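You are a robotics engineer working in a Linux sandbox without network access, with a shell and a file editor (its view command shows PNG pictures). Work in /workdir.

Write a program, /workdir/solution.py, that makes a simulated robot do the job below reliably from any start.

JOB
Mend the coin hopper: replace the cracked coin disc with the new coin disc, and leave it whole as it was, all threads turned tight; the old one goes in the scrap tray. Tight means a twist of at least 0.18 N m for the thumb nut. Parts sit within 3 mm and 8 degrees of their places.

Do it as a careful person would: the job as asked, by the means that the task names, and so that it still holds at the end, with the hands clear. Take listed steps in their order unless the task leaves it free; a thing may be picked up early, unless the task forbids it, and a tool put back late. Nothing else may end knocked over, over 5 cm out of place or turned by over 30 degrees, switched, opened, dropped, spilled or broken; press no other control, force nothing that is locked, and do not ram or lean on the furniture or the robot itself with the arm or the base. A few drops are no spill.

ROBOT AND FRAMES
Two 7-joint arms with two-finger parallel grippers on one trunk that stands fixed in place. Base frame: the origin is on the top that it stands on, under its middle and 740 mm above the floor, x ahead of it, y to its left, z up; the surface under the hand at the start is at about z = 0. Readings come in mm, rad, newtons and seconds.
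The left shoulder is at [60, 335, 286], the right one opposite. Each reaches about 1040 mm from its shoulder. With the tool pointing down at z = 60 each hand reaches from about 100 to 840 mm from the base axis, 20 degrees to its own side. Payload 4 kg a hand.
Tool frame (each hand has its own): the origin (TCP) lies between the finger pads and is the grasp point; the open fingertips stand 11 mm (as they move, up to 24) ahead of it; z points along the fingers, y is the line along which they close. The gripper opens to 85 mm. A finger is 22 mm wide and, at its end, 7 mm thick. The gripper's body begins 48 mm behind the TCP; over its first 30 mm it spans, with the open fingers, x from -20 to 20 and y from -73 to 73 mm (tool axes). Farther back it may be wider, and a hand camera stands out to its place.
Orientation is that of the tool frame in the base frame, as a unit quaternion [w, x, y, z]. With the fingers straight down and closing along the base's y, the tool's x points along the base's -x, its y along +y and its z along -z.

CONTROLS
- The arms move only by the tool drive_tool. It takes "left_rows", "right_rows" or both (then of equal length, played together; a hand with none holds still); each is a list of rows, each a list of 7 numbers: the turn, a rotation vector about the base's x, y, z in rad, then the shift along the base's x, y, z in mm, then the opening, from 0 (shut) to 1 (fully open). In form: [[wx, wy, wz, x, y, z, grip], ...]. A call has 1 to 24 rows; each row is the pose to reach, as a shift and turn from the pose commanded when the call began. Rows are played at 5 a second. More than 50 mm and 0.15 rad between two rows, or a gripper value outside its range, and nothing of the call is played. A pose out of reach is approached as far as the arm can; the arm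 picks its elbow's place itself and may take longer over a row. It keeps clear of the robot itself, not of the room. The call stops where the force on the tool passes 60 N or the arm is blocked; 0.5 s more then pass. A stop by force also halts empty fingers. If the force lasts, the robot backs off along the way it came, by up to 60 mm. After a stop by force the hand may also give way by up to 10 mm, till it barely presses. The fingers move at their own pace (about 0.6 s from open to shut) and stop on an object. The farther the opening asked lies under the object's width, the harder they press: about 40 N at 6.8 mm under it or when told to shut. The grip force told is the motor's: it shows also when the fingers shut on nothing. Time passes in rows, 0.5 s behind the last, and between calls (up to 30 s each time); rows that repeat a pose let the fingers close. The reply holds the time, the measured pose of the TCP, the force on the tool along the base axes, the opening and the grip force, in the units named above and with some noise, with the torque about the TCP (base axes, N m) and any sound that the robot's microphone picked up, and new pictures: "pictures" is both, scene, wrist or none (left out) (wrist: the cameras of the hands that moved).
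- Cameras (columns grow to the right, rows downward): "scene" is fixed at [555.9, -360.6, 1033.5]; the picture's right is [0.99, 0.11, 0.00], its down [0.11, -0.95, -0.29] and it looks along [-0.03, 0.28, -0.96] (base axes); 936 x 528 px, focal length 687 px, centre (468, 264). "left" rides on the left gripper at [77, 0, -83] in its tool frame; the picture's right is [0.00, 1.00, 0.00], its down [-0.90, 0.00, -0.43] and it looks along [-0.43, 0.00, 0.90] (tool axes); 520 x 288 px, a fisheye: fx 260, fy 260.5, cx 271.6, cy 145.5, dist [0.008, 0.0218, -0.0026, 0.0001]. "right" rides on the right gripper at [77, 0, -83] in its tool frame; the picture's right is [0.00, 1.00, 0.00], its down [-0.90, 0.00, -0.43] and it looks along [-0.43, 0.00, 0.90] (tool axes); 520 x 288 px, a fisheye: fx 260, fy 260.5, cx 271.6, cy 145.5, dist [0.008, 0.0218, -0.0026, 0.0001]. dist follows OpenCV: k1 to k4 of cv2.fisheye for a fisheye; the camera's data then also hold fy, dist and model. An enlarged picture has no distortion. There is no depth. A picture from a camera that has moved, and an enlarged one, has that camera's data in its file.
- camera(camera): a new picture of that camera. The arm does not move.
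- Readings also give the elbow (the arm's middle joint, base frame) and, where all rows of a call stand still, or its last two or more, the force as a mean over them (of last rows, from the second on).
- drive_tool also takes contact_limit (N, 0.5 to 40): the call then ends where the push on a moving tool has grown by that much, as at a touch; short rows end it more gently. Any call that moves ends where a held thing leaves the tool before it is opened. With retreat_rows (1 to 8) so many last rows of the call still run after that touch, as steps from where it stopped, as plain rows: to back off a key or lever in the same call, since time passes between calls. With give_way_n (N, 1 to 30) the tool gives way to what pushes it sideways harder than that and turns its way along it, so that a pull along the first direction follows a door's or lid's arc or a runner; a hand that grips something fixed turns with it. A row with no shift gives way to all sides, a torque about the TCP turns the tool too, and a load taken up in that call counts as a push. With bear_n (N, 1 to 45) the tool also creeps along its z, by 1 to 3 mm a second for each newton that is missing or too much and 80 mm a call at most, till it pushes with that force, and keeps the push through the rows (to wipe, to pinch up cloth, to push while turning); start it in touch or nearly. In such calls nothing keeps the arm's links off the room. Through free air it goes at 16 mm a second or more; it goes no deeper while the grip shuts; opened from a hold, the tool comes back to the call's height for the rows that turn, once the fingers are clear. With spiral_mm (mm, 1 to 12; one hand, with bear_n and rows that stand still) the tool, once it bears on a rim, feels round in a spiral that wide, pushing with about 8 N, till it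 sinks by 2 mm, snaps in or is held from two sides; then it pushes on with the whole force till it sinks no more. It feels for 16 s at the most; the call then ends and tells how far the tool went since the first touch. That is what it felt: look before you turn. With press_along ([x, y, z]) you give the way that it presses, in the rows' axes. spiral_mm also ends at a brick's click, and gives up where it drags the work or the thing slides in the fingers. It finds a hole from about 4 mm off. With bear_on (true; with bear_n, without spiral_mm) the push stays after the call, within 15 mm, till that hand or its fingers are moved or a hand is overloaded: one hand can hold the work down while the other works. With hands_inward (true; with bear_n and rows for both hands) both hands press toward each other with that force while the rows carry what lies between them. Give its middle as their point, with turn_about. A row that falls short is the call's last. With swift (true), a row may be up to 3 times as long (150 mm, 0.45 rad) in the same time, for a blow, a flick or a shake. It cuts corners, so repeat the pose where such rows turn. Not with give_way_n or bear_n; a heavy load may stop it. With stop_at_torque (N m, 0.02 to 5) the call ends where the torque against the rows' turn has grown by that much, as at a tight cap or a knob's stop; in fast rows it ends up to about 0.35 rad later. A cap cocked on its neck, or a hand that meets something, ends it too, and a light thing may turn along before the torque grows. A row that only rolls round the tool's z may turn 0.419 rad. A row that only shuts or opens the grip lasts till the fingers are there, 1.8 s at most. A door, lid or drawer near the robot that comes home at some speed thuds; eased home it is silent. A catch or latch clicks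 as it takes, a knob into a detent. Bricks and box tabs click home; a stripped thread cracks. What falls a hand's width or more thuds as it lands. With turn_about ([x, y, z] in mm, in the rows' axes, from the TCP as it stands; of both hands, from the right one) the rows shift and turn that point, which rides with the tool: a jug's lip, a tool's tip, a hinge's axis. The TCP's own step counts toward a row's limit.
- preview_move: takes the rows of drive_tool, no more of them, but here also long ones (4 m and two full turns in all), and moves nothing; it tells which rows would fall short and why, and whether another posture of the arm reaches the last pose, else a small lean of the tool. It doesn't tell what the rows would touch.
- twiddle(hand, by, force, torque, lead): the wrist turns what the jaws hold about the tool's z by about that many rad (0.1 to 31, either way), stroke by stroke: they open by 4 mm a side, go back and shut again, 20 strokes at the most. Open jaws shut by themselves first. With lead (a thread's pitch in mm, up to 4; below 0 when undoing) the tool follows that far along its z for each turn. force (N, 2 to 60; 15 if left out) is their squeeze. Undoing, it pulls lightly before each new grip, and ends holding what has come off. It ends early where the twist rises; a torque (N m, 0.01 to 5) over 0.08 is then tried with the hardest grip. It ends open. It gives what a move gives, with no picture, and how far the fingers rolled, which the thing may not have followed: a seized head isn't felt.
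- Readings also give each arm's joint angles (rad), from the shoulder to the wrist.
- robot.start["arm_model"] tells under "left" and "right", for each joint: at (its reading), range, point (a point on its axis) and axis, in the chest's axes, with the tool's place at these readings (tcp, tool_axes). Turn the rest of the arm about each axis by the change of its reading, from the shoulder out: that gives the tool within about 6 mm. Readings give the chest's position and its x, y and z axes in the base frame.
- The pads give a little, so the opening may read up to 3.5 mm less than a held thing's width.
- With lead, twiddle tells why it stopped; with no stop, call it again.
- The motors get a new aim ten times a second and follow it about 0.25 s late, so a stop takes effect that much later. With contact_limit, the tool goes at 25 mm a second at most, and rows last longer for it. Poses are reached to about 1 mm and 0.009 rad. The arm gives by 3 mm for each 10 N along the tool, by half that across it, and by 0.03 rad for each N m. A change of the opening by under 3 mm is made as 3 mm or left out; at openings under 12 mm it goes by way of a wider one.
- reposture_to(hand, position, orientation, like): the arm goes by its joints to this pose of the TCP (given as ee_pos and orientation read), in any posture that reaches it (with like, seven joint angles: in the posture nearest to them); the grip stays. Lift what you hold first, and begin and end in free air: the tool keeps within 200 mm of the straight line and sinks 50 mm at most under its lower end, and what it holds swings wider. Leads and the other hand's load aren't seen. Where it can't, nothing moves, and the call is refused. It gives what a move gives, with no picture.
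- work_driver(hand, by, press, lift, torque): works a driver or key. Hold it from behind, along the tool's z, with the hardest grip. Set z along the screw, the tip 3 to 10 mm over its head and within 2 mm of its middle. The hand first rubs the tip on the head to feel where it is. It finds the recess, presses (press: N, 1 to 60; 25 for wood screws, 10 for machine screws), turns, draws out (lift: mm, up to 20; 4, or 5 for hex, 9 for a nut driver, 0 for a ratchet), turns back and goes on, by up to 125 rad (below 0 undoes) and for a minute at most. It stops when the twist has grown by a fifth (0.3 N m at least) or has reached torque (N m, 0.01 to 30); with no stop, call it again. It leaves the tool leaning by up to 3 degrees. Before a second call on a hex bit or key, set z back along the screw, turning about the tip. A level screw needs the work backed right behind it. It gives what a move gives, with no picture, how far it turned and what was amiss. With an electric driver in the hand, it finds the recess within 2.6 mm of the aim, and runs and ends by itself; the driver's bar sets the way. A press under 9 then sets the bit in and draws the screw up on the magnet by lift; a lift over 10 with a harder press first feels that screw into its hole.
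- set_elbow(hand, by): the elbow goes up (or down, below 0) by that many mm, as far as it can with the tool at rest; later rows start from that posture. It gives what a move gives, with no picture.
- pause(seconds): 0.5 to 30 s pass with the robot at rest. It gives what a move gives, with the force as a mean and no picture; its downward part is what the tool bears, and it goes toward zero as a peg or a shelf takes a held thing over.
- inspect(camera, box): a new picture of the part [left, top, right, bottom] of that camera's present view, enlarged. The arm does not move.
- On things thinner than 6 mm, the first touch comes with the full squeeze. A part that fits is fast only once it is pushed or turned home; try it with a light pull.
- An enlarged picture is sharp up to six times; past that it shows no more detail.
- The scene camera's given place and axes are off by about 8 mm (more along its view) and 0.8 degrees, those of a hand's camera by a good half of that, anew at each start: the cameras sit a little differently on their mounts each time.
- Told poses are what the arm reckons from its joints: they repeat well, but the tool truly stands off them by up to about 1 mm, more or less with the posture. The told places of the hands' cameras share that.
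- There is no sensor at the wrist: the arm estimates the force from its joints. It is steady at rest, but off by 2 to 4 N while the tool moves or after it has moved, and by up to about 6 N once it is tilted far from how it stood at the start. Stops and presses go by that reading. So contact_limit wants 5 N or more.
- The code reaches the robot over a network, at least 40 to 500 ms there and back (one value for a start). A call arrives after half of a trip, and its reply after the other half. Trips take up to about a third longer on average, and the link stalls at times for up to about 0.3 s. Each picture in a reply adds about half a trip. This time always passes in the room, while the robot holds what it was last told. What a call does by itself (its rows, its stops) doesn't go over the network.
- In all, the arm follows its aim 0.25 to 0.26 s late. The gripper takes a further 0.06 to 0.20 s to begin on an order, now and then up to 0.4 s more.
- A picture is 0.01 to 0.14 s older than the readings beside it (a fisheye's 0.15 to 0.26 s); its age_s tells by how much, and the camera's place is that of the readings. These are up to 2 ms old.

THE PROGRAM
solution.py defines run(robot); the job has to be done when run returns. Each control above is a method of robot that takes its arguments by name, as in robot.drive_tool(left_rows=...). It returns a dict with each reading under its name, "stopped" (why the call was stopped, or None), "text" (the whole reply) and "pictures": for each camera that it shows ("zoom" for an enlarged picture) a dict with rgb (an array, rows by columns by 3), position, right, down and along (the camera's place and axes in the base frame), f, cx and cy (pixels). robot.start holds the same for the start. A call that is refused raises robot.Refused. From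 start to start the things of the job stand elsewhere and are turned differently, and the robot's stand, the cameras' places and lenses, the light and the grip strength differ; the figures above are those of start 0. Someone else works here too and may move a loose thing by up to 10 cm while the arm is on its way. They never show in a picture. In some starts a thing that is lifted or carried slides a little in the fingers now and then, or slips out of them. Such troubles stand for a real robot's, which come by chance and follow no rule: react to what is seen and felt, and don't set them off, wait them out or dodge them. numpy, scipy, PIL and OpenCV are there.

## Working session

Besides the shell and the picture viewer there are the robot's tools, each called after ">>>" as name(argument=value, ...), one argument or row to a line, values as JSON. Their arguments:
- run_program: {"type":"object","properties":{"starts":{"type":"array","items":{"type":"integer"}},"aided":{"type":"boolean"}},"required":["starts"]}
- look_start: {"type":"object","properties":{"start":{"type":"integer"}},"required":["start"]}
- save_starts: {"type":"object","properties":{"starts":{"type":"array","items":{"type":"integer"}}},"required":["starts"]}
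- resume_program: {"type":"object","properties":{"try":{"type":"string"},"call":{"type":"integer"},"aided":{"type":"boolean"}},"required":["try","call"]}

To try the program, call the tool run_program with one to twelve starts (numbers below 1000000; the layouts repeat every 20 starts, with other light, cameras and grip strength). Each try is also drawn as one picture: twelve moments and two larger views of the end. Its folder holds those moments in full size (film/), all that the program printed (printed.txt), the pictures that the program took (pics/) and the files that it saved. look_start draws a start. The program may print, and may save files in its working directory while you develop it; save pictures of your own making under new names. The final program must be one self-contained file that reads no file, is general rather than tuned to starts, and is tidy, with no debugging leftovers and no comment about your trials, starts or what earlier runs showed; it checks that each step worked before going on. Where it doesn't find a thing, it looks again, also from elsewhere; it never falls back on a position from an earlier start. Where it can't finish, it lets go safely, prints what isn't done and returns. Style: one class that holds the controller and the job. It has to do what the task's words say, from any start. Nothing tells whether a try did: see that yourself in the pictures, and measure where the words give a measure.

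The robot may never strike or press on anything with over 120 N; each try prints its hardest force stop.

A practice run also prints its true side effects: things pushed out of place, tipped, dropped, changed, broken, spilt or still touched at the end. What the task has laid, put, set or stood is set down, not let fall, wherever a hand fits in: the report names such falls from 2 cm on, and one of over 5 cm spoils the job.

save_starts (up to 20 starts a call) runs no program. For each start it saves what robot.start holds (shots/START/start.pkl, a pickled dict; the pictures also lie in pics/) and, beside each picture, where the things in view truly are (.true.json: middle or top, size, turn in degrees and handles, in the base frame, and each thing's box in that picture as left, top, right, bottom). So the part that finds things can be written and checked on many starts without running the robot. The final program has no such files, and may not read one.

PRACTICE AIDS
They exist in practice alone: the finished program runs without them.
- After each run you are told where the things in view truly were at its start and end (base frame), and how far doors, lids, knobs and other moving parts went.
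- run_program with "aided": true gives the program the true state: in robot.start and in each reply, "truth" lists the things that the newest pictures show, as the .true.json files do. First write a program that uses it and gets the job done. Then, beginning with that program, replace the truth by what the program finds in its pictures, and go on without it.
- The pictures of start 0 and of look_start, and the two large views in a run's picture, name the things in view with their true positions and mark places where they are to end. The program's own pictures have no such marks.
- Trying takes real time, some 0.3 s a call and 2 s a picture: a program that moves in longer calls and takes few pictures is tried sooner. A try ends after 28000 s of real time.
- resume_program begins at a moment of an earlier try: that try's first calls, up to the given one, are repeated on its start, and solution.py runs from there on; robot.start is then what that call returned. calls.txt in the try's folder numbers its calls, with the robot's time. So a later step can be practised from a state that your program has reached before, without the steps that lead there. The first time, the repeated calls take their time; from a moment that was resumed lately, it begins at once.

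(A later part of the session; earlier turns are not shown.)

>>> run_program(
  starts=[20,21,22,24,25,28,30,31,32,34,36,37],
  aided=true,
)

```text
start 20: the program ran to its end; ended at 97 s after 88 calls; force stops 0; side effects: none; picture: runs/012_start20/film.png
truly, at the start (base frame, mm): coin disc middle [713.0, -104.0, 10.0], turned 101.0 degrees; stirrer middle [500.0, -20.0, 72.0], turned 0.0 degrees; hopper bowl middle [500.0, -20.0, 81.0], turned 0.0 degrees; spindle cap middle [500.0, -20.0, 89.0], turned 0.0 degrees; thumb nut middle [412.0, -20.0, 67.0], turned 0.0 degrees; thumb nut middle [588.0, -20.0, 67.0], turned 0.0 degrees; cracked coin disc middle [500.0, -20.0, 56.0], turned 0.0 degrees; scrap top [757.0, 100.0, 4.0], turned 23.0 degrees; coin hopper leaflet middle [409.0, 181.0, 133.0], turned -2.0 degrees
truly, at the end (base frame, mm): coin disc middle [714.0, -104.0, 10.0], turned 101.0 degrees; stirrer middle [500.0, -20.0, 72.0], turned 0.0 degrees; hopper bowl middle [500.0, -20.0, 81.0], turned 0.0 degrees; spindle cap middle [500.0, -20.0, 89.0], turned 0.0 degrees; thumb nut middle [412.0, -20.0, 67.0], turned 0.0 degrees; thumb nut middle [588.0, -20.0, 67.0], turned 0.0 degrees; cracked coin disc middle [500.0, -20.0, 56.0], turned 0.0 degrees; scrap top [757.0, 100.0, 4.0], turned 23.0 degrees; coin hopper leaflet middle [409.0, 181.0, 133.0], turned -2.0 degrees; scrap tray middle [757.0, 100.0, 18.0], turned 23.0 degrees

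start 21: the program ran to its end; ended at 88 s after 88 calls; force stops 0; side effects: none; picture: runs/012_start21/film.png
truly, at the start (base frame, mm): coin disc middle [567.0, 58.0, 10.0], turned 40.0 degrees; stirrer middle [400.0, -20.0, 72.0], turned 0.0 degrees; hopper bowl middle [400.0, -20.0, 81.0], turned 0.0 degrees; spindle cap middle [400.0, -20.0, 89.0], turned 0.0 degrees; thumb nut middle [312.0, -20.0, 67.0], turned 0.0 degrees; thumb nut middle [488.0, -20.0, 67.0], turned 0.0 degrees; cracked coin disc middle [400.0, -20.0, 56.0], turned 0.0 degrees; scrap top [724.0, -44.0, 4.0], turned -26.0 degrees; coin hopper leaflet middle [455.0, 282.0, 133.0], turned -15.0 degrees
truly, at the end (base frame, mm): coin disc middle [566.0, 58.0, 10.0], turned 40.0 degrees; stirrer middle [400.0, -20.0, 72.0], turned 0.0 degrees; hopper bowl middle [400.0, -20.0, 81.0], turned 0.0 degrees; spindle cap middle [400.0, -20.0, 89.0], turned 0.0 degrees; thumb nut middle [312.0, -20.0, 67.0], turned 0.0 degrees; thumb nut middle [488.0, -20.0, 67.0], turned 0.0 degrees; cracked coin disc middle [400.0, -20.0, 56.0], turned 0.0 degrees; scrap top [724.0, -44.0, 4.0], turned -26.0 degrees; coin hopper leaflet middle [455.0, 282.0, 133.0], turned -15.0 degrees; scrap tray middle [724.0, -44.0, 18.0], turned -26.0 degrees

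start 22: the program ran to its end; ended at 102 s after 88 calls; force stops 0; side effects: none; picture: runs/012_start22/film.png
truly, at the start (base frame, mm): coin disc middle [562.0, -153.0, 10.0], turned 57.0 degrees; stirrer middle [400.0, -20.0, 72.0], turned 0.0 degrees; hopper bowl middle [400.0, -20.0, 81.0], turned 0.0 degrees; spindle cap middle [400.0, -20.0, 89.0], turned 0.0 degrees; thumb nut middle [312.0, -20.0, 67.0], turned 0.0 degrees; thumb nut middle [488.0, -20.0, 67.0], turned 0.0 degrees; cracked coin disc middle [400.0, -20.0, 56.0], turned 0.0 degrees; scrap top [779.0, 41.0, 4.0], turned 25.0 degrees; coin hopper leaflet middle [418.0, 174.0, 133.0], turned -4.0 degrees
truly, at the end (base frame, mm): coin disc middle [564.0, -152.0, 10.0], turned 57.0 degrees; stirrer middle [400.0, -20.0, 72.0], turned 0.0 degrees; hopper bowl middle [400.0, -20.0, 81.0], turned 0.0 degrees; spindle cap middle [400.0, -20.0, 89.0], turned 0.0 degrees; thumb nut middle [312.0, -20.0, 67.0], turned 0.0 degrees; thumb nut middle [488.0, -20.0, 67.0], turned 0.0 degrees; cracked coin disc middle [400.0, -20.0, 56.0], turned 0.0 degrees; scrap top [779.0, 41.0, 4.0], turned 25.0 degrees; coin hopper leaflet middle [418.0, 174.0, 133.0], turned -4.0 degrees

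start 24: the program ran to its end; ended at 85 s after 88 calls; force stops 0; side effects: none; picture: runs/012_start24/film.png
truly, at the start (base frame, mm): coin disc middle [492.0, -174.0, 10.0], turned 172.0 degrees; stirrer middle [400.0, -20.0, 72.0], turned 0.0 degrees; hopper bowl middle [400.0, -20.0, 81.0], turned 0.0 degrees; spindle cap middle [400.0, -20.0, 89.0], turned 0.0 degrees; thumb nut middle [312.0, -20.0, 67.0], turned 0.0 degrees; thumb nut middle [488.0, -20.0, 67.0], turned 0.0 degrees; cracked coin disc middle [400.0, -20.0, 56.0], turned 0.0 degrees; scrap top [675.0, 91.0, 4.0], turned 0.0 degrees; coin hopper leaflet middle [289.0, 172.0, 133.0], turned -1.0 degrees
truly, at the end (base frame, mm): coin disc middle [491.0, -173.0, 10.0], turned 173.0 degrees; stirrer middle [400.0, -20.0, 72.0], turned 0.0 degrees; hopper bowl middle [400.0, -20.0, 81.0], turned 0.0 degrees; spindle cap middle [400.0, -20.0, 89.0], turned 0.0 degrees; thumb nut middle [312.0, -20.0, 67.0], turned 0.0 degrees; thumb nut middle [488.0, -20.0, 67.0], turned 0.0 degrees; cracked coin disc middle [400.0, -20.0, 56.0], turned 0.0 degrees; scrap top [675.0, 91.0, 4.0], turned 0.0 degrees; coin hopper leaflet middle [289.0, 172.0, 133.0], turned -1.0 degrees; scrap tray middle [675.0, 91.0, 18.0], turned 0.0 degrees

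start 25: the program ran to its end; ended at 84 s after 88 calls; force stops 0; side effects: none; picture: runs/012_start25/film.png
truly, at the start (base frame, mm): coin disc middle [597.0, -184.0, 10.0], turned 43.0 degrees; stirrer middle [500.0, -20.0, 72.0], turned 0.0 degrees; hopper bowl middle [500.0, -20.0, 81.0], turned 0.0 degrees; spindle cap middle [500.0, -20.0, 89.0], turned 0.0 degrees; thumb nut middle [412.0, -20.0, 67.0], turned 0.0 degrees; thumb nut middle [588.0, -20.0, 67.0], turned 0.0 degrees; cracked coin disc middle [500.0, -20.0, 56.0], turned 0.0 degrees; scrap top [823.0, 138.0, 4.0], turned 16.0 degrees; coin hopper leaflet middle [426.0, 203.0, 133.0], turned 14.0 degrees
truly, at the end (base frame, mm): coin disc middle [597.0, -183.0, 10.0], turned 43.0 degrees; stirrer middle [500.0, -20.0, 72.0], turned 0.0 degrees; hopper bowl middle [500.0, -20.0, 81.0], turned 0.0 degrees; spindle cap middle [500.0, -20.0, 89.0], turned 0.0 degrees; thumb nut middle [412.0, -20.0, 67.0], turned 0.0 degrees; thumb nut middle [588.0, -20.0, 67.0], turned 0.0 degrees; cracked coin disc middle [500.0, -20.0, 56.0], turned 0.0 degrees; scrap top [823.0, 138.0, 4.0], turned 16.0 degrees; coin hopper leaflet middle [426.0, 203.0, 133.0], turned 14.0 degrees

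start 28: the program ran to its end; ended at 85 s after 88 calls; force stops 0; side effects: none; picture: runs/012_start28/film.png
truly, at the start (base frame, mm): coin disc middle [612.0, 49.0, 10.0], turned 73.0 degrees; stirrer middle [400.0, -20.0, 72.0], turned 0.0 degrees; hopper bowl middle [400.0, -20.0, 81.0], turned 0.0 degrees; spindle cap middle [400.0, -20.0, 89.0], turned 0.0 degrees; thumb nut middle [312.0, -20.0, 67.0], turned 0.0 degrees; thumb nut middle [488.0, -20.0, 67.0], turned 0.0 degrees; cracked coin disc middle [400.0, -20.0, 56.0], turned 0.0 degrees; scrap top [563.0, -200.0, 4.0], turned 74.0 degrees; coin hopper leaflet middle [428.0, 274.0, 133.0], turned 10.0 degrees; scrap tray middle [563.0, -200.0, 18.0], turned 74.0 degrees
truly, at the end (base frame, mm): coin disc middle [612.0, 49.0, 10.0], turned 73.0 degrees; stirrer middle [400.0, -20.0, 72.0], turned 0.0 degrees; hopper bowl middle [400.0, -20.0, 81.0], turned 0.0 degrees; spindle cap middle [400.0, -20.0, 89.0], turned 0.0 degrees; thumb nut middle [312.0, -20.0, 67.0], turned 0.0 degrees; thumb nut middle [488.0, -20.0, 67.0], turned 0.0 degrees; cracked coin disc middle [400.0, -20.0, 56.0], turned 0.0 degrees; scrap top [563.0, -200.0, 4.0], turned 74.0 degrees; scrap tray middle [563.0, -200.0, 18.0], turned 74.0 degrees; coin hopper leaflet middle [428.0, 274.0, 133.0], turned 10.0 degrees

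start 30: the program ran to its end; ended at 84 s after 88 calls; force stops 0; side effects: none; picture: runs/012_start30/film.png
truly, at the start (base frame, mm): coin disc middle [697.0, -134.0, 10.0], turned -76.0 degrees; stirrer middle [400.0, -20.0, 72.0], turned 0.0 degrees; hopper bowl middle [400.0, -20.0, 81.0], turned 0.0 degrees; spindle cap middle [400.0, -20.0, 89.0], turned 0.0 degrees; thumb nut middle [312.0, -20.0, 67.0], turned 0.0 degrees; thumb nut middle [488.0, -20.0, 67.0], turned 0.0 degrees; cracked coin disc middle [400.0, -20.0, 56.0], turned 0.0 degrees; scrap top [642.0, 32.0, 4.0], turned 79.0 degrees; coin hopper leaflet middle [464.0, 249.0, 133.0], turned -7.0 degrees
truly, at the end (base frame, mm): coin disc middle [698.0, -134.0, 10.0], turned -75.0 degrees; stirrer middle [400.0, -20.0, 72.0], turned 0.0 degrees; hopper bowl middle [400.0, -20.0, 81.0], turned 0.0 degrees; spindle cap middle [400.0, -20.0, 89.0], turned 0.0 degrees; thumb nut middle [312.0, -20.0, 67.0], turned 0.0 degrees; thumb nut middle [488.0, -20.0, 67.0], turned 0.0 degrees; cracked coin disc middle [400.0, -20.0, 56.0], turned 0.0 degrees; scrap top [642.0, 32.0, 4.0], turned 79.0 degrees; coin hopper leaflet middle [464.0, 249.0, 133.0], turned -7.0 degrees; scrap tray middle [642.0, 32.0, 18.0], turned 79.0 degrees

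start 31: the program ran to its end; ended at 94 s after 88 calls; force stops 0; side effects: none; picture: runs/012_start31/film.png
truly, at the start (base frame, mm): coin disc middle [492.0, -179.0, 10.0], turned 102.0 degrees; stirrer middle [400.0, -20.0, 72.0], turned 0.0 degrees; hopper bowl middle [400.0, -20.0, 81.0], turned 0.0 degrees; spindle cap middle [400.0, -20.0, 89.0], turned 0.0 degrees; thumb nut middle [312.0, -20.0, 67.0], turned 0.0 degrees; thumb nut middle [488.0, -20.0, 67.0], turned 0.0 degrees; cracked coin disc middle [400.0, -20.0, 56.0], turned 0.0 degrees; scrap top [772.0, -11.0, 4.0], turned 10.0 degrees; coin hopper leaflet middle [510.0, 263.0, 133.0], turned 13.0 degrees
truly, at the end (base frame, mm): coin disc middle [493.0, -176.0, 10.0], turned 102.0 degrees; stirrer middle [400.0, -20.0, 72.0], turned 0.0 degrees; hopper bowl middle [400.0, -20.0, 81.0], turned 0.0 degrees; spindle cap middle [400.0, -20.0, 89.0], turned 0.0 degrees; thumb nut middle [312.0, -20.0, 67.0], turned 0.0 degrees; thumb nut middle [488.0, -20.0, 67.0], turned 0.0 degrees; cracked coin disc middle [400.0, -20.0, 56.0], turned 0.0 degrees; scrap top [772.0, -11.0, 4.0], turned 10.0 degrees; coin hopper leaflet middle [510.0, 263.0, 133.0], turned 13.0 degrees; scrap tray middle [772.0, -11.0, 18.0], turned 10.0 degrees

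start 32: the program ran to its end; ended at 84 s after 88 calls; force stops 0; side effects: none; picture: runs/012_start32/film.png
truly, at the start (base frame, mm): coin disc middle [557.0, 40.0, 10.0], turned 20.0 degrees; stirrer middle [400.0, -20.0, 72.0], turned 0.0 degrees; hopper bowl middle [400.0, -20.0, 81.0], turned 0.0 degrees; spindle cap middle [400.0, -20.0, 89.0], turned 0.0 degrees; thumb nut middle [312.0, -20.0, 67.0], turned 0.0 degrees; thumb nut middle [488.0, -20.0, 67.0], turned 0.0 degrees; cracked coin disc middle [400.0, -20.0, 56.0], turned 0.0 degrees; scrap top [708.0, -85.0, 4.0], turned 17.0 degrees; coin hopper leaflet middle [466.0, 256.0, 133.0], turned 0.0 degrees
truly, at the end (base frame, mm): coin disc middle [559.0, 43.0, 10.0], turned 20.0 degrees; stirrer middle [400.0, -20.0, 72.0], turned 0.0 degrees; hopper bowl middle [400.0, -20.0, 81.0], turned 0.0 degrees; spindle cap middle [400.0, -20.0, 89.0], turned 0.0 degrees; thumb nut middle [312.0, -20.0, 67.0], turned 0.0 degrees; thumb nut middle [488.0, -20.0, 67.0], turned 0.0 degrees; cracked coin disc middle [400.0, -20.0, 56.0], turned 0.0 degrees; scrap top [708.0, -85.0, 4.0], turned 17.0 degrees; coin hopper leaflet middle [466.0, 256.0, 133.0], turned 0.0 degrees; scrap tray middle [708.0, -85.0, 18.0], turned 17.0 degrees

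start 34: the program ran to its end; ended at 89 s after 88 calls; force stops 0; side effects: none; picture: runs/012_start34/film.png
truly, at the start (base frame, mm): coin disc middle [550.0, -202.0, 10.0], turned 49.0 degrees; stirrer middle [400.0, -20.0, 72.0], turned 0.0 degrees; hopper bowl middle [400.0, -20.0, 81.0], turned 0.0 degrees; spindle cap middle [400.0, -20.0, 89.0], turned 0.0 degrees; thumb nut middle [312.0, -20.0, 67.0], turned 0.0 degrees; thumb nut middle [488.0, -20.0, 67.0], turned 0.0 degrees; cracked coin disc middle [400.0, -20.0, 56.0], turned 0.0 degrees; scrap top [625.0, 32.0, 4.0], turned 29.0 degrees; coin hopper leaflet middle [481.0, 260.0, 133.0], turned -4.0 degrees; scrap tray middle [625.0, 32.0, 18.0], turned 29.0 degrees
truly, at the end (base frame, mm): coin disc middle [552.0, -201.0, 10.0], turned 49.0 degrees; stirrer middle [400.0, -20.0, 72.0], turned 0.0 degrees; hopper bowl middle [400.0, -20.0, 81.0], turned 0.0 degrees; spindle cap middle [400.0, -20.0, 89.0], turned 0.0 degrees; thumb nut middle [312.0, -20.0, 67.0], turned 0.0 degrees; thumb nut middle [488.0, -20.0, 67.0], turned 0.0 degrees; cracked coin disc middle [400.0, -20.0, 56.0], turned 0.0 degrees; scrap top [625.0, 32.0, 4.0], turned 29.0 degrees; coin hopper leaflet middle [481.0, 260.0, 133.0], turned -4.0 degrees; scrap tray middle [625.0, 32.0, 18.0], turned 29.0 degrees

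start 36: the program ran to its end; ended at 97 s after 88 calls; force stops 0; side effects: none; picture: runs/012_start36/film.png
truly, at the start (base frame, mm): coin disc middle [597.0, -34.0, 10.0], turned -163.0 degrees; stirrer middle [400.0, -20.0, 72.0], turned 0.0 degrees; hopper bowl middle [400.0, -20.0, 81.0], turned 0.0 degrees; spindle cap middle [400.0, -20.0, 89.0], turned 0.0 degrees; thumb nut middle [312.0, -20.0, 67.0], turned 0.0 degrees; thumb nut middle [488.0, -20.0, 67.0], turned 0.0 degrees; cracked coin disc middle [400.0, -20.0, 56.0], turned 0.0 degrees; scrap top [754.0, 32.0, 4.0], turned -15.0 degrees; coin hopper leaflet middle [391.0, 205.0, 133.0], turned 5.0 degrees
truly, at the end (base frame, mm): coin disc middle [598.0, -33.0, 10.0], turned -164.0 degrees; stirrer middle [400.0, -20.0, 72.0], turned 0.0 degrees; hopper bowl middle [400.0, -20.0, 81.0], turned 0.0 degrees; spindle cap middle [400.0, -20.0, 89.0], turned 0.0 degrees; thumb nut middle [312.0, -20.0, 67.0], turned 0.0 degrees; thumb nut middle [488.0, -20.0, 67.0], turned 0.0 degrees; cracked coin disc middle [400.0, -20.0, 56.0], turned 0.0 degrees; scrap top [754.0, 32.0, 4.0], turned -15.0 degrees; coin hopper leaflet middle [391.0, 205.0, 133.0], turned 5.0 degrees; scrap tray middle [754.0, 32.0, 18.0], turned -15.0 degrees

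start 37: the program ran to its end; ended at 117 s after 88 calls; force stops 0; side effects: none; picture: runs/012_start37/film.png
truly, at the start (base frame, mm): coin disc middle [619.0, -60.0, 10.0], turned 91.0 degrees; stirrer middle [400.0, -20.0, 72.0], turned 0.0 degrees; hopper bowl middle [400.0, -20.0, 81.0], turned 0.0 degrees; spindle cap middle [400.0, -20.0, 89.0], turned 0.0 degrees; thumb nut middle [312.0, -20.0, 67.0], turned 0.0 degrees; thumb nut middle [488.0, -20.0, 67.0], turned 0.0 degrees; cracked coin disc middle [400.0, -20.0, 56.0], turned 0.0 degrees; scrap top [770.0, -24.0, 4.0], turned -21.0 degrees; coin hopper leaflet middle [406.0, 244.0, 133.0], turned 15.0 degrees
truly, at the end (base frame, mm): coin disc middle [618.0, -61.0, 10.0], turned 91.0 degrees; stirrer middle [400.0, -20.0, 72.0], turned 0.0 degrees; hopper bowl middle [400.0, -20.0, 81.0], turned 0.0 degrees; spindle cap middle [400.0, -20.0, 89.0], turned 0.0 degrees; thumb nut middle [312.0, -20.0, 67.0], turned 0.0 degrees; thumb nut middle [488.0, -20.0, 67.0], turned 0.0 degrees; cracked coin disc middle [400.0, -20.0, 56.0], turned 0.0 degrees; scrap top [770.0, -24.0, 4.0], turned -21.0 degrees; coin hopper leaflet middle [406.0, 244.0, 133.0], turned 15.0 degrees; scrap tray middle [770.0, -24.0, 18.0], turned -21.0 degrees
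```

```bash
cd /workdir; for d in runs/012_*; do echo $d $(grep -c MOVED $d/log.txt) $(grep -c LOST $d/log.txt) $(grep real $d/log.txt); grep " rel" $d/log.txt | sed 's/ rel//; s/  */ /g' | tr '\n' ';' | cut -c1-420; echo; done; grep -A1 "view\|tray\|reposture" runs/012_start20/log.txt | cut -c1-150
```

```text
runs/012_start20 0 0 real 343.17120337486267
 [ -0.2 0.5 -21.5] 101.0 0; [ 0.1 -0.2 -22.1] 101.0 0; [ -0.2 1. -21.9] 101.0 0; [ 0. -0.1 -21.4] 101.0 0; [ 0.2 0.3 -21.6] 101.0 0; [ -0.1 -0.7 -21.2] 101.0 0; [ 0.5 -0.1 -21.4] 101.0 0; [ 0.2 0. -20.1] 101.0 0; [ -0.2 -0.9 -21. ] 101.0 0; [ 0. -0.7 -21.4] 101.0 0; [ -0.1 0.4 -22. ] 101.0 0; [ -0.8 0.3 -22.3] 101.0 0; [ 0.3 0.8 -21.4] 101.0 0; [ 0. 0.4 -22.2] 101.0 0; [ 0.1 0.7 -21.7] 101.0 0;

runs/012_start21 0 0 real 344.5893278121948
 [ -1.3 0.6 -22.6] 40.0 0; [ -1.2 0.5 -22. ] 40.0 0; [ -1.3 0.1 -22.8] 40.0 0; [ -1.1 0.3 -22.3] 40.0 0; [ -0.6 0.4 -22.4] 40.0 0; [ -0.8 -0.4 -20.9] 40.0 0; [ -0.6 -0.1 -21.5] 40.0 0; [ -0.3 -0.1 -20.5] 40.0 0; [ -0.8 -0.2 -20.7] 40.0 0; [ -0.5 0.3 -21.1] 40.0 0; [ -0.5 -0.5 -21.8] 40.0 0; [ 0.2 -0.7 -21.3] 40.0 0; [ -0.7 -0.5 -21.4] 40.0 0; [ 0.2 -0.7 -21.6] 40.0 0; [ -0.6 -1. -20.9] 40.0 0;

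runs/012_start22 0 0 real 347.24945402145386
 [ -0.2 -0.1 -22.6] 57.0 0; [ 0.3 -0.1 -22.1] 57.0 0; [ -0.3 0.6 -21.4] 57.0 0; [ 0.3 0.6 -21.6] 57.0 0; [ 0.5 0.9 -22.2] 57.0 0; [ 0.3 -0.7 -22.9] 57.0 0; [ -0.2 0. -23.1] 57.0 0; [ 0.5 0.1 -22.4] 57.0 0; [ -0.2 -0.3 -22.9] 57.0 0; [ 0.1 -0.1 -21.9] 57.0 0; [ -0.5 0.3 -22.5] 57.0 0; [ -0.3 0.5 -22.8] 57.0 0; [ 0.4 0.2 -22.1] 57.0 0; [ -0.5 -0.1 -22.6] 57.0 0; [ 0.4 0. -22.3] 57.0 0;

runs/012_start24 0 0 real 340.2906548976898
 [ -0.7 -0.7 -21.4] 173.0 0; [ -0.6 -0.5 -21.6] 173.0 0; [ -0.5 -0.4 -22. ] 173.0 0; [ -0.1 -0.9 -22.2] 173.0 0; [ 0.2 -0.6 -22. ] 173.0 0; [ -0.7 0. -21.6] 173.0 0; [ -0.2 -0.3 -21.3] 173.0 0; [ -0.6 -0.2 -21.7] 173.0 0; [ -0.2 -0.2 -21.2] 173.0 0; [ -0.4 0.1 -21. ] 173.0 0; [ -0.9 0.4 -21.1] 173.0 0; [ -0.7 0.2 -21.1] 173.0 0; [ -1. 0.9 -20.9] 173.0 0; [ -1. 1.1 -20.7] 173.0 0; [ -0.3 0.3 -20.6] 173.0 0;

runs/012_start25 0 0 real 340.43128848075867
 [ 0.3 0.2 -21.3] 43.0 0; [ 0.3 0.3 -21. ] 43.0 0; [ -0.7 0.1 -21.6] 43.0 0; [ -0.9 -0.4 -21.4] 43.0 0; [ 0.4 0.6 -20.7] 43.0 0; [ 0.2 0.4 -22.1] 43.0 0; [ -0.2 0.4 -22.1] 43.0 0; [ 0.3 0.3 -22.2] 43.0 0; [ 0. 0.9 -21.6] 43.0 0; [ 0.1 0.9 -22.3] 43.0 0; [ -0.4 -0.3 -22.1] 43.0 0; [ -0.1 -0.5 -22. ] 43.0 0; [ 0.5 -0.7 -22. ] 43.0 0; [ -0.4 0. -21.9] 43.0 0; [ -0.5 0. -21.7] 43.0 0;

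runs/012_start28 0 0 real 313.57368564605713
 [ 194.7 19.3 -208.4] 73.0 0; [ 194.7 19.3 -208.4] 73.0 0; [ 251.3 101.7 -203.6] 73.0 0; [ 193.6 25.3 -202.1] 73.0 0; [ 193. 24.8 -201.4] 73.0 0; [ 193.1 25.5 -202. ] 73.0 0; [ 193.1 25.5 -202. ] 73.0 0; [ 251.5 101.3 -203.6] 73.0 0; [ 193.7 25.2 -202.3] 73.0 0; [ 193.5 25.1 -201.5] 73.0 0; [ 193.7 25.1 -202.4] 73.0 0; [ 193.7 25. -202.4] 73.0 0; [ 251.8 102. -203.3] 73.0 0; [ 193.4 25.3 -201.8] 73.0 0; [ 192.9 24.6 

runs/012_start30 0 0 real 328.9971888065338
 [ -0.1 0.8 -21.5] -76.0 0; [ -0.6 0.4 -21.2] -76.0 0; [ -0.2 1. -21.9] -76.0 0; [ -0.6 0.4 -21.2] -76.0 0; [ -0.3 1. -21.4] -76.0 0; [ 0.4 -0.4 -22.4] -76.0 0; [ 0.3 0.1 -21.6] -76.0 0; [ 0.2 -0.4 -22.4] -76.0 0; [ -0.3 -0.5 -22.2] -76.0 0; [ 0.2 -0.2 -21.5] -76.0 0; [ 0.1 0.3 -22.2] -76.0 0; [ 0.2 0.9 -22.2] -76.0 0; [ -0.7 0.7 -21.8] -76.0 0; [ 0. 1.1 -21.8] -75.0 0; [ -0.5 0.2 -22.1] -75.0 0;

runs/012_start31 0 0 real 347.6937744617462
 [ -0.4 0.2 -20.9] 102.0 0; [ -0.5 0.3 -21. ] 102.0 0; [ -0.4 0.3 -21.3] 102.0 0; [ -0.5 0.2 -20.9] 102.0 0; [ -0.1 -0.5 -21.5] 102.0 0; [ -0.7 0.1 -22. ] 102.0 0; [ 0.3 0.2 -21. ] 102.0 0; [ 0.3 0. -22.2] 102.0 0; [ 0.1 0.7 -22. ] 102.0 0; [ 0.3 0.1 -21.9] 102.0 0; [ -0.1 0.8 -22.4] 102.0 0; [ 0.1 0.9 -22.3] 102.0 0; [ 0.2 0.6 -22.5] 102.0 0; [ -0.1 0.5 -21.5] 102.0 0; [ -0.2 0.1 -21.9] 102.0 0;

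runs/012_start32 0 0 real 342.3558840751648
 [ -0.3 1. -21.5] 20.0 0; [ -0.2 0.4 -21.3] 20.0 0; [ -0.2 1. -21.9] 20.0 0; [ 0. 0.3 -21.9] 20.0 0; [ 0.2 0.4 -21. ] 20.0 0; [ -0.7 0.9 -22.5] 20.0 0; [ -0.7 0.9 -22.5] 20.0 0; [ -0.5 1. -22.2] 20.0 0; [ -0.3 0.3 -22.1] 20.0 0; [ 0.2 0.1 -21.9] 20.0 0; [ -0.1 -0.5 -21. ] 20.0 0; [ 0.3 -0.1 -21.4] 20.0 0; [ 0.3 -0.3 -21.1] 20.0 0; [ -0.1 -0.5 -20.7] 20.0 0; [ -0.2 -0.6 -20.7] 20.0 0;

runs/012_start34 0 0 real 327.62346386909485
 [ 0. 0.1 -22.4] 49.0 0; [ 0.1 0.4 -21.8] 49.0 0; [ 0. -0.1 -22.6] 49.0 0; [ -0.1 0.5 -21.6] 49.0 0; [ 0.8 -0.3 -22.2] 49.0 0; [ 0.4 0.3 -21.5] 49.0 0; [ 0.4 0.9 -21.6] 49.0 0; [ 0.3 0.3 -21. ] 49.0 0; [ 0.5 0.9 -20.9] 49.0 0; [ 0. 0.8 -20.9] 49.0 0; [ 0.6 0.6 -22. ] 49.0 0; [ 0.2 0.7 -22.4] 49.0 0; [ 0.1 0.7 -22.6] 49.0 0; [ -0.2 0.9 -22.3] 49.0 0; [ 0. 0.3 -22.6] 49.0 0;

runs/012_start36 0 0 real 345.39741134643555
 [ -0.2 0.1 -21.6] -163.0 0; [ 0.6 0.4 -21.4] -163.0 0; [ 0.7 0.3 -21. ] -163.0 0; [ 0.1 0.3 -21.4] -163.0 0; [ 0.3 0.4 -20.9] -163.0 0; [ 0.5 0.2 -22.6] -164.0 0; [ 0.7 -0.4 -22.6] -164.0 0; [ 0.9 0.4 -22.9] -164.0 0; [ -0.2 0.4 -23. ] -164.0 0; [ 0. 0. -22.6] -164.0 0; [ -0.2 1.1 -21.8] -164.0 0; [ 0. 0.6 -22.1] -164.0 0; [ -0.7 1.5 -21.9] -164.0 0; [ -0.7 1.3 -21. ] -164.0 0; [ 0. 1.5 -21.6] -164.0 0;

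runs/012_start37 0 0 real 360.84410643577576
 [ -0.1 0. -21.4] 91.0 0; [ -1.3 0.1 -21.1] 91.0 0; [ -0.6 0.2 -21.6] 91.0 0; [ 0. 0.3 -21.8] 91.0 0; [ -0.1 0.3 -21.6] 91.0 0; [ -1. -0.8 -21.1] 91.0 0; [ -0.1 -0.9 -21.1] 91.0 0; [ -0.4 -0.4 -20.6] 91.0 0; [ -0.6 -0.3 -20.9] 91.0 0; [ -0.3 0. -20.6] 91.0 0; [ -0.2 0. -21.2] 91.0 0; [ -1.1 0. -22.1] 91.0 0; [ -0.7 -0.4 -22.1] 91.0 0; [ -0.8 -0.2 -21.8] 91.0 0; [ -0.9 -0.5 -21.1] 91.0 0;

view t 6.7 p [479.   25.5 250. ] yaw -0.134 F [-0.3, 0.8, 0.5] T [-0.27, -0.09, 0.0] w 85.1 gf 0.0 q7 2.248 stop 
view t 12.1 p [465.7 -14.5 170.3] yaw -1.668 F [-1.2, 1.1, 0.9] T [-0.17, -0.2, 0.04] w 85.1 gf 0.1 q7 0.93 stop 
view t 17.8 p [537.3  18.9 250.2] yaw 2.977 F [-1.9, 1.1, -0.1] T [-0.21, -0.33, -0.07] w 85.1 gf 0.1 q7 -0.592 stop 
view t 23.9 p [465.3 -16.6 169.9] yaw 1.507 F [-1.1, 2.1, 0.5] T [-0.26, -0.27, -0.01] w 85.1 gf 0.0 q7 -2.054 stop 
over disc t 27.1 p [ 712.7 -103.9  199.8] yaw 1.984 F [-1.7, 0.6, 0.1] T [-0.15, -0.17, -0.09] w 39.6 gf 0.0 q7 -1.438 stop 
--
     T scrap tray [757.0, 100.0, 18.0] 23.0 0 [0.0, 35.0]
     T coin disc [713.0, -104.0, 10.0] 101.0 0 [0.0, 19.0]
--
tray t 88.9 p [628.5  20.4 201.3] yaw -2.582 F [-1.2, 2.2, 0.9] T [-0.29, -0.2, -0.1] w 85.1 gf 0.0 q7 0.012 stop 
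     T scrap None 23.0 None None
     T scrap tray [757.0, 100.0, 18.0] 23.0 0 [0.0, 35.0]
reposture t 96.2 p [ 499.5 -120.1  200.2] yaw -0.522 F [-1.7, 2.2, 1.1] T [-0.2, -0.32, -0.15] w 85.1 gf 0.1 q7 2.157 stop 
[0.408, 0.515, -0.051, 1.527, 0.023, 1.1, 2.157]
```

```bash
cd /workdir; head -22 runs/012_start28/log.txt | cut -c1-260; cat runs/012_start20/calls.txt | head -12; cat runs/012_start20/pics/005*.json; ls runs/012_start20/pics | head -30 | tr '\n' ' '
```

```text
view t 6.6 p [373.6  22.6 250. ] yaw 0.008 F [0.8, -1.2, 0.1] T [0.24, 0.05, 0.03] w 85.1 gf 0.1 q7 2.171 stop 
view t 12.2 p [365.2 -19.2 170. ] yaw -1.537 F [2.5, 1.2, -1.3] T [0.03, 0.36, 0.15] w 85.1 gf 0.0 q7 0.833 stop 
view t 18.5 p [408.6  26.8 229.7] yaw -3.108 F [-35.9, -3.6, -30.6] T [-0.6, -3.6, 1.45] w 85.1 gf 0.1 q7 -0.824 stop 
view t 22.7 p [401.1  25.  227.4] yaw 2.690 F [0.9, -0.7, 0.0] T [0.22, 0.2, 0.21] w 85.1 gf 0.1 q7 -1.307 stop 
       ['stops so far: 1']
over disc t 24.7 p [401.1  25.  227.4] yaw 2.690 F [0.8, -0.6, -0.2] T [0.2, 0.19, 0.2] w 39.6 gf 0.1 q7 -1.307 stop 
       ['stops so far: 1']
     T coin disc [612.0, 49.0, 10.0] 73.0 0 [0.0, 19.0]
     T cracked coin disc [400.0, -20.0, 56.0] 0.0 0 [46.0, 65.0]
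     T scrap None 74.0 None None
     T scrap tray [563.0, -200.0, 18.0] 74.0 0 [0.0, 35.0]
     T coin disc [612.0, 49.0, 10.0] 73.0 0 [0.0, 19.0]
     T cracked coin disc [400.0, -20.0, 56.0] 0.0 0 [46.0, 65.0]
picked t 29.9 p [417.3  29.7 218.4] yaw 2.696 F [-9.9, 1.2, 4.6] T [0.07, -1.87, 0.2] w 0.0 gf 33.9 q7 -1.539 stop 
       ['stops so far: 1']
carry t 30.8 p [417.3  29.7 218.4] yaw 2.696 F [-10.0, 1.2, 4.6] T [0.05, -1.87, 0.2] w 0.0 gf 33.7 q7 -1.539 stop 
       ['stops so far: 1']
    rel [ 194.7   19.3 -208.4] 73.0 0
carry t 32.0 p [417.3  29.7 218.4] yaw 2.696 F [-10.0, 1.1, 4.6] T [0.08, -1.88, 0.2] w 0.0 gf 33.7 q7 -1.539 stop 
       ['stops so far: 1']
    rel [ 194.7   19.3 -208.4] 73.0 0
carry t 34.3 p [360.7 -52.7 213.6] yaw 2.691 F [0.6, -0.5, -1.1] T [0.25, -0.05, 0.06] w 0.0 gf 34.1 q7 -1.477 stop 
1 1.2 s drive_tool
2 3.3 s drive_tool
3 5.8 s set_elbow
4 6.7 s drive_tool
5 6.8 s camera
6 7.1 s inspect
7 10.2 s drive_tool
8 11.2 s set_elbow
9 12.1 s drive_tool
10 12.3 s camera
11 12.5 s inspect
12 15.7 s drive_tool
000_left.json 000_left.png 000_right.json 000_right.png 000_scene.json 000_scene.png 006_right.json 006_right.png 007_zoom.json 007_zoom.png 012_right.json 012_right.png 013_zoom.json 013_zoom.png 018_right.json 018_right.png 019_zoom.json 019_zoom.png 024_right.json 024_right.png 025_zoom.json 025_zoom.png 027_right.json 027_right.png 030_zoom.json 030_zoom.png 031_right.json 031_right.png 035_right.json 035_right.png cat: 'runs/012_start20/pics/005*.json': No such file or directory
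```

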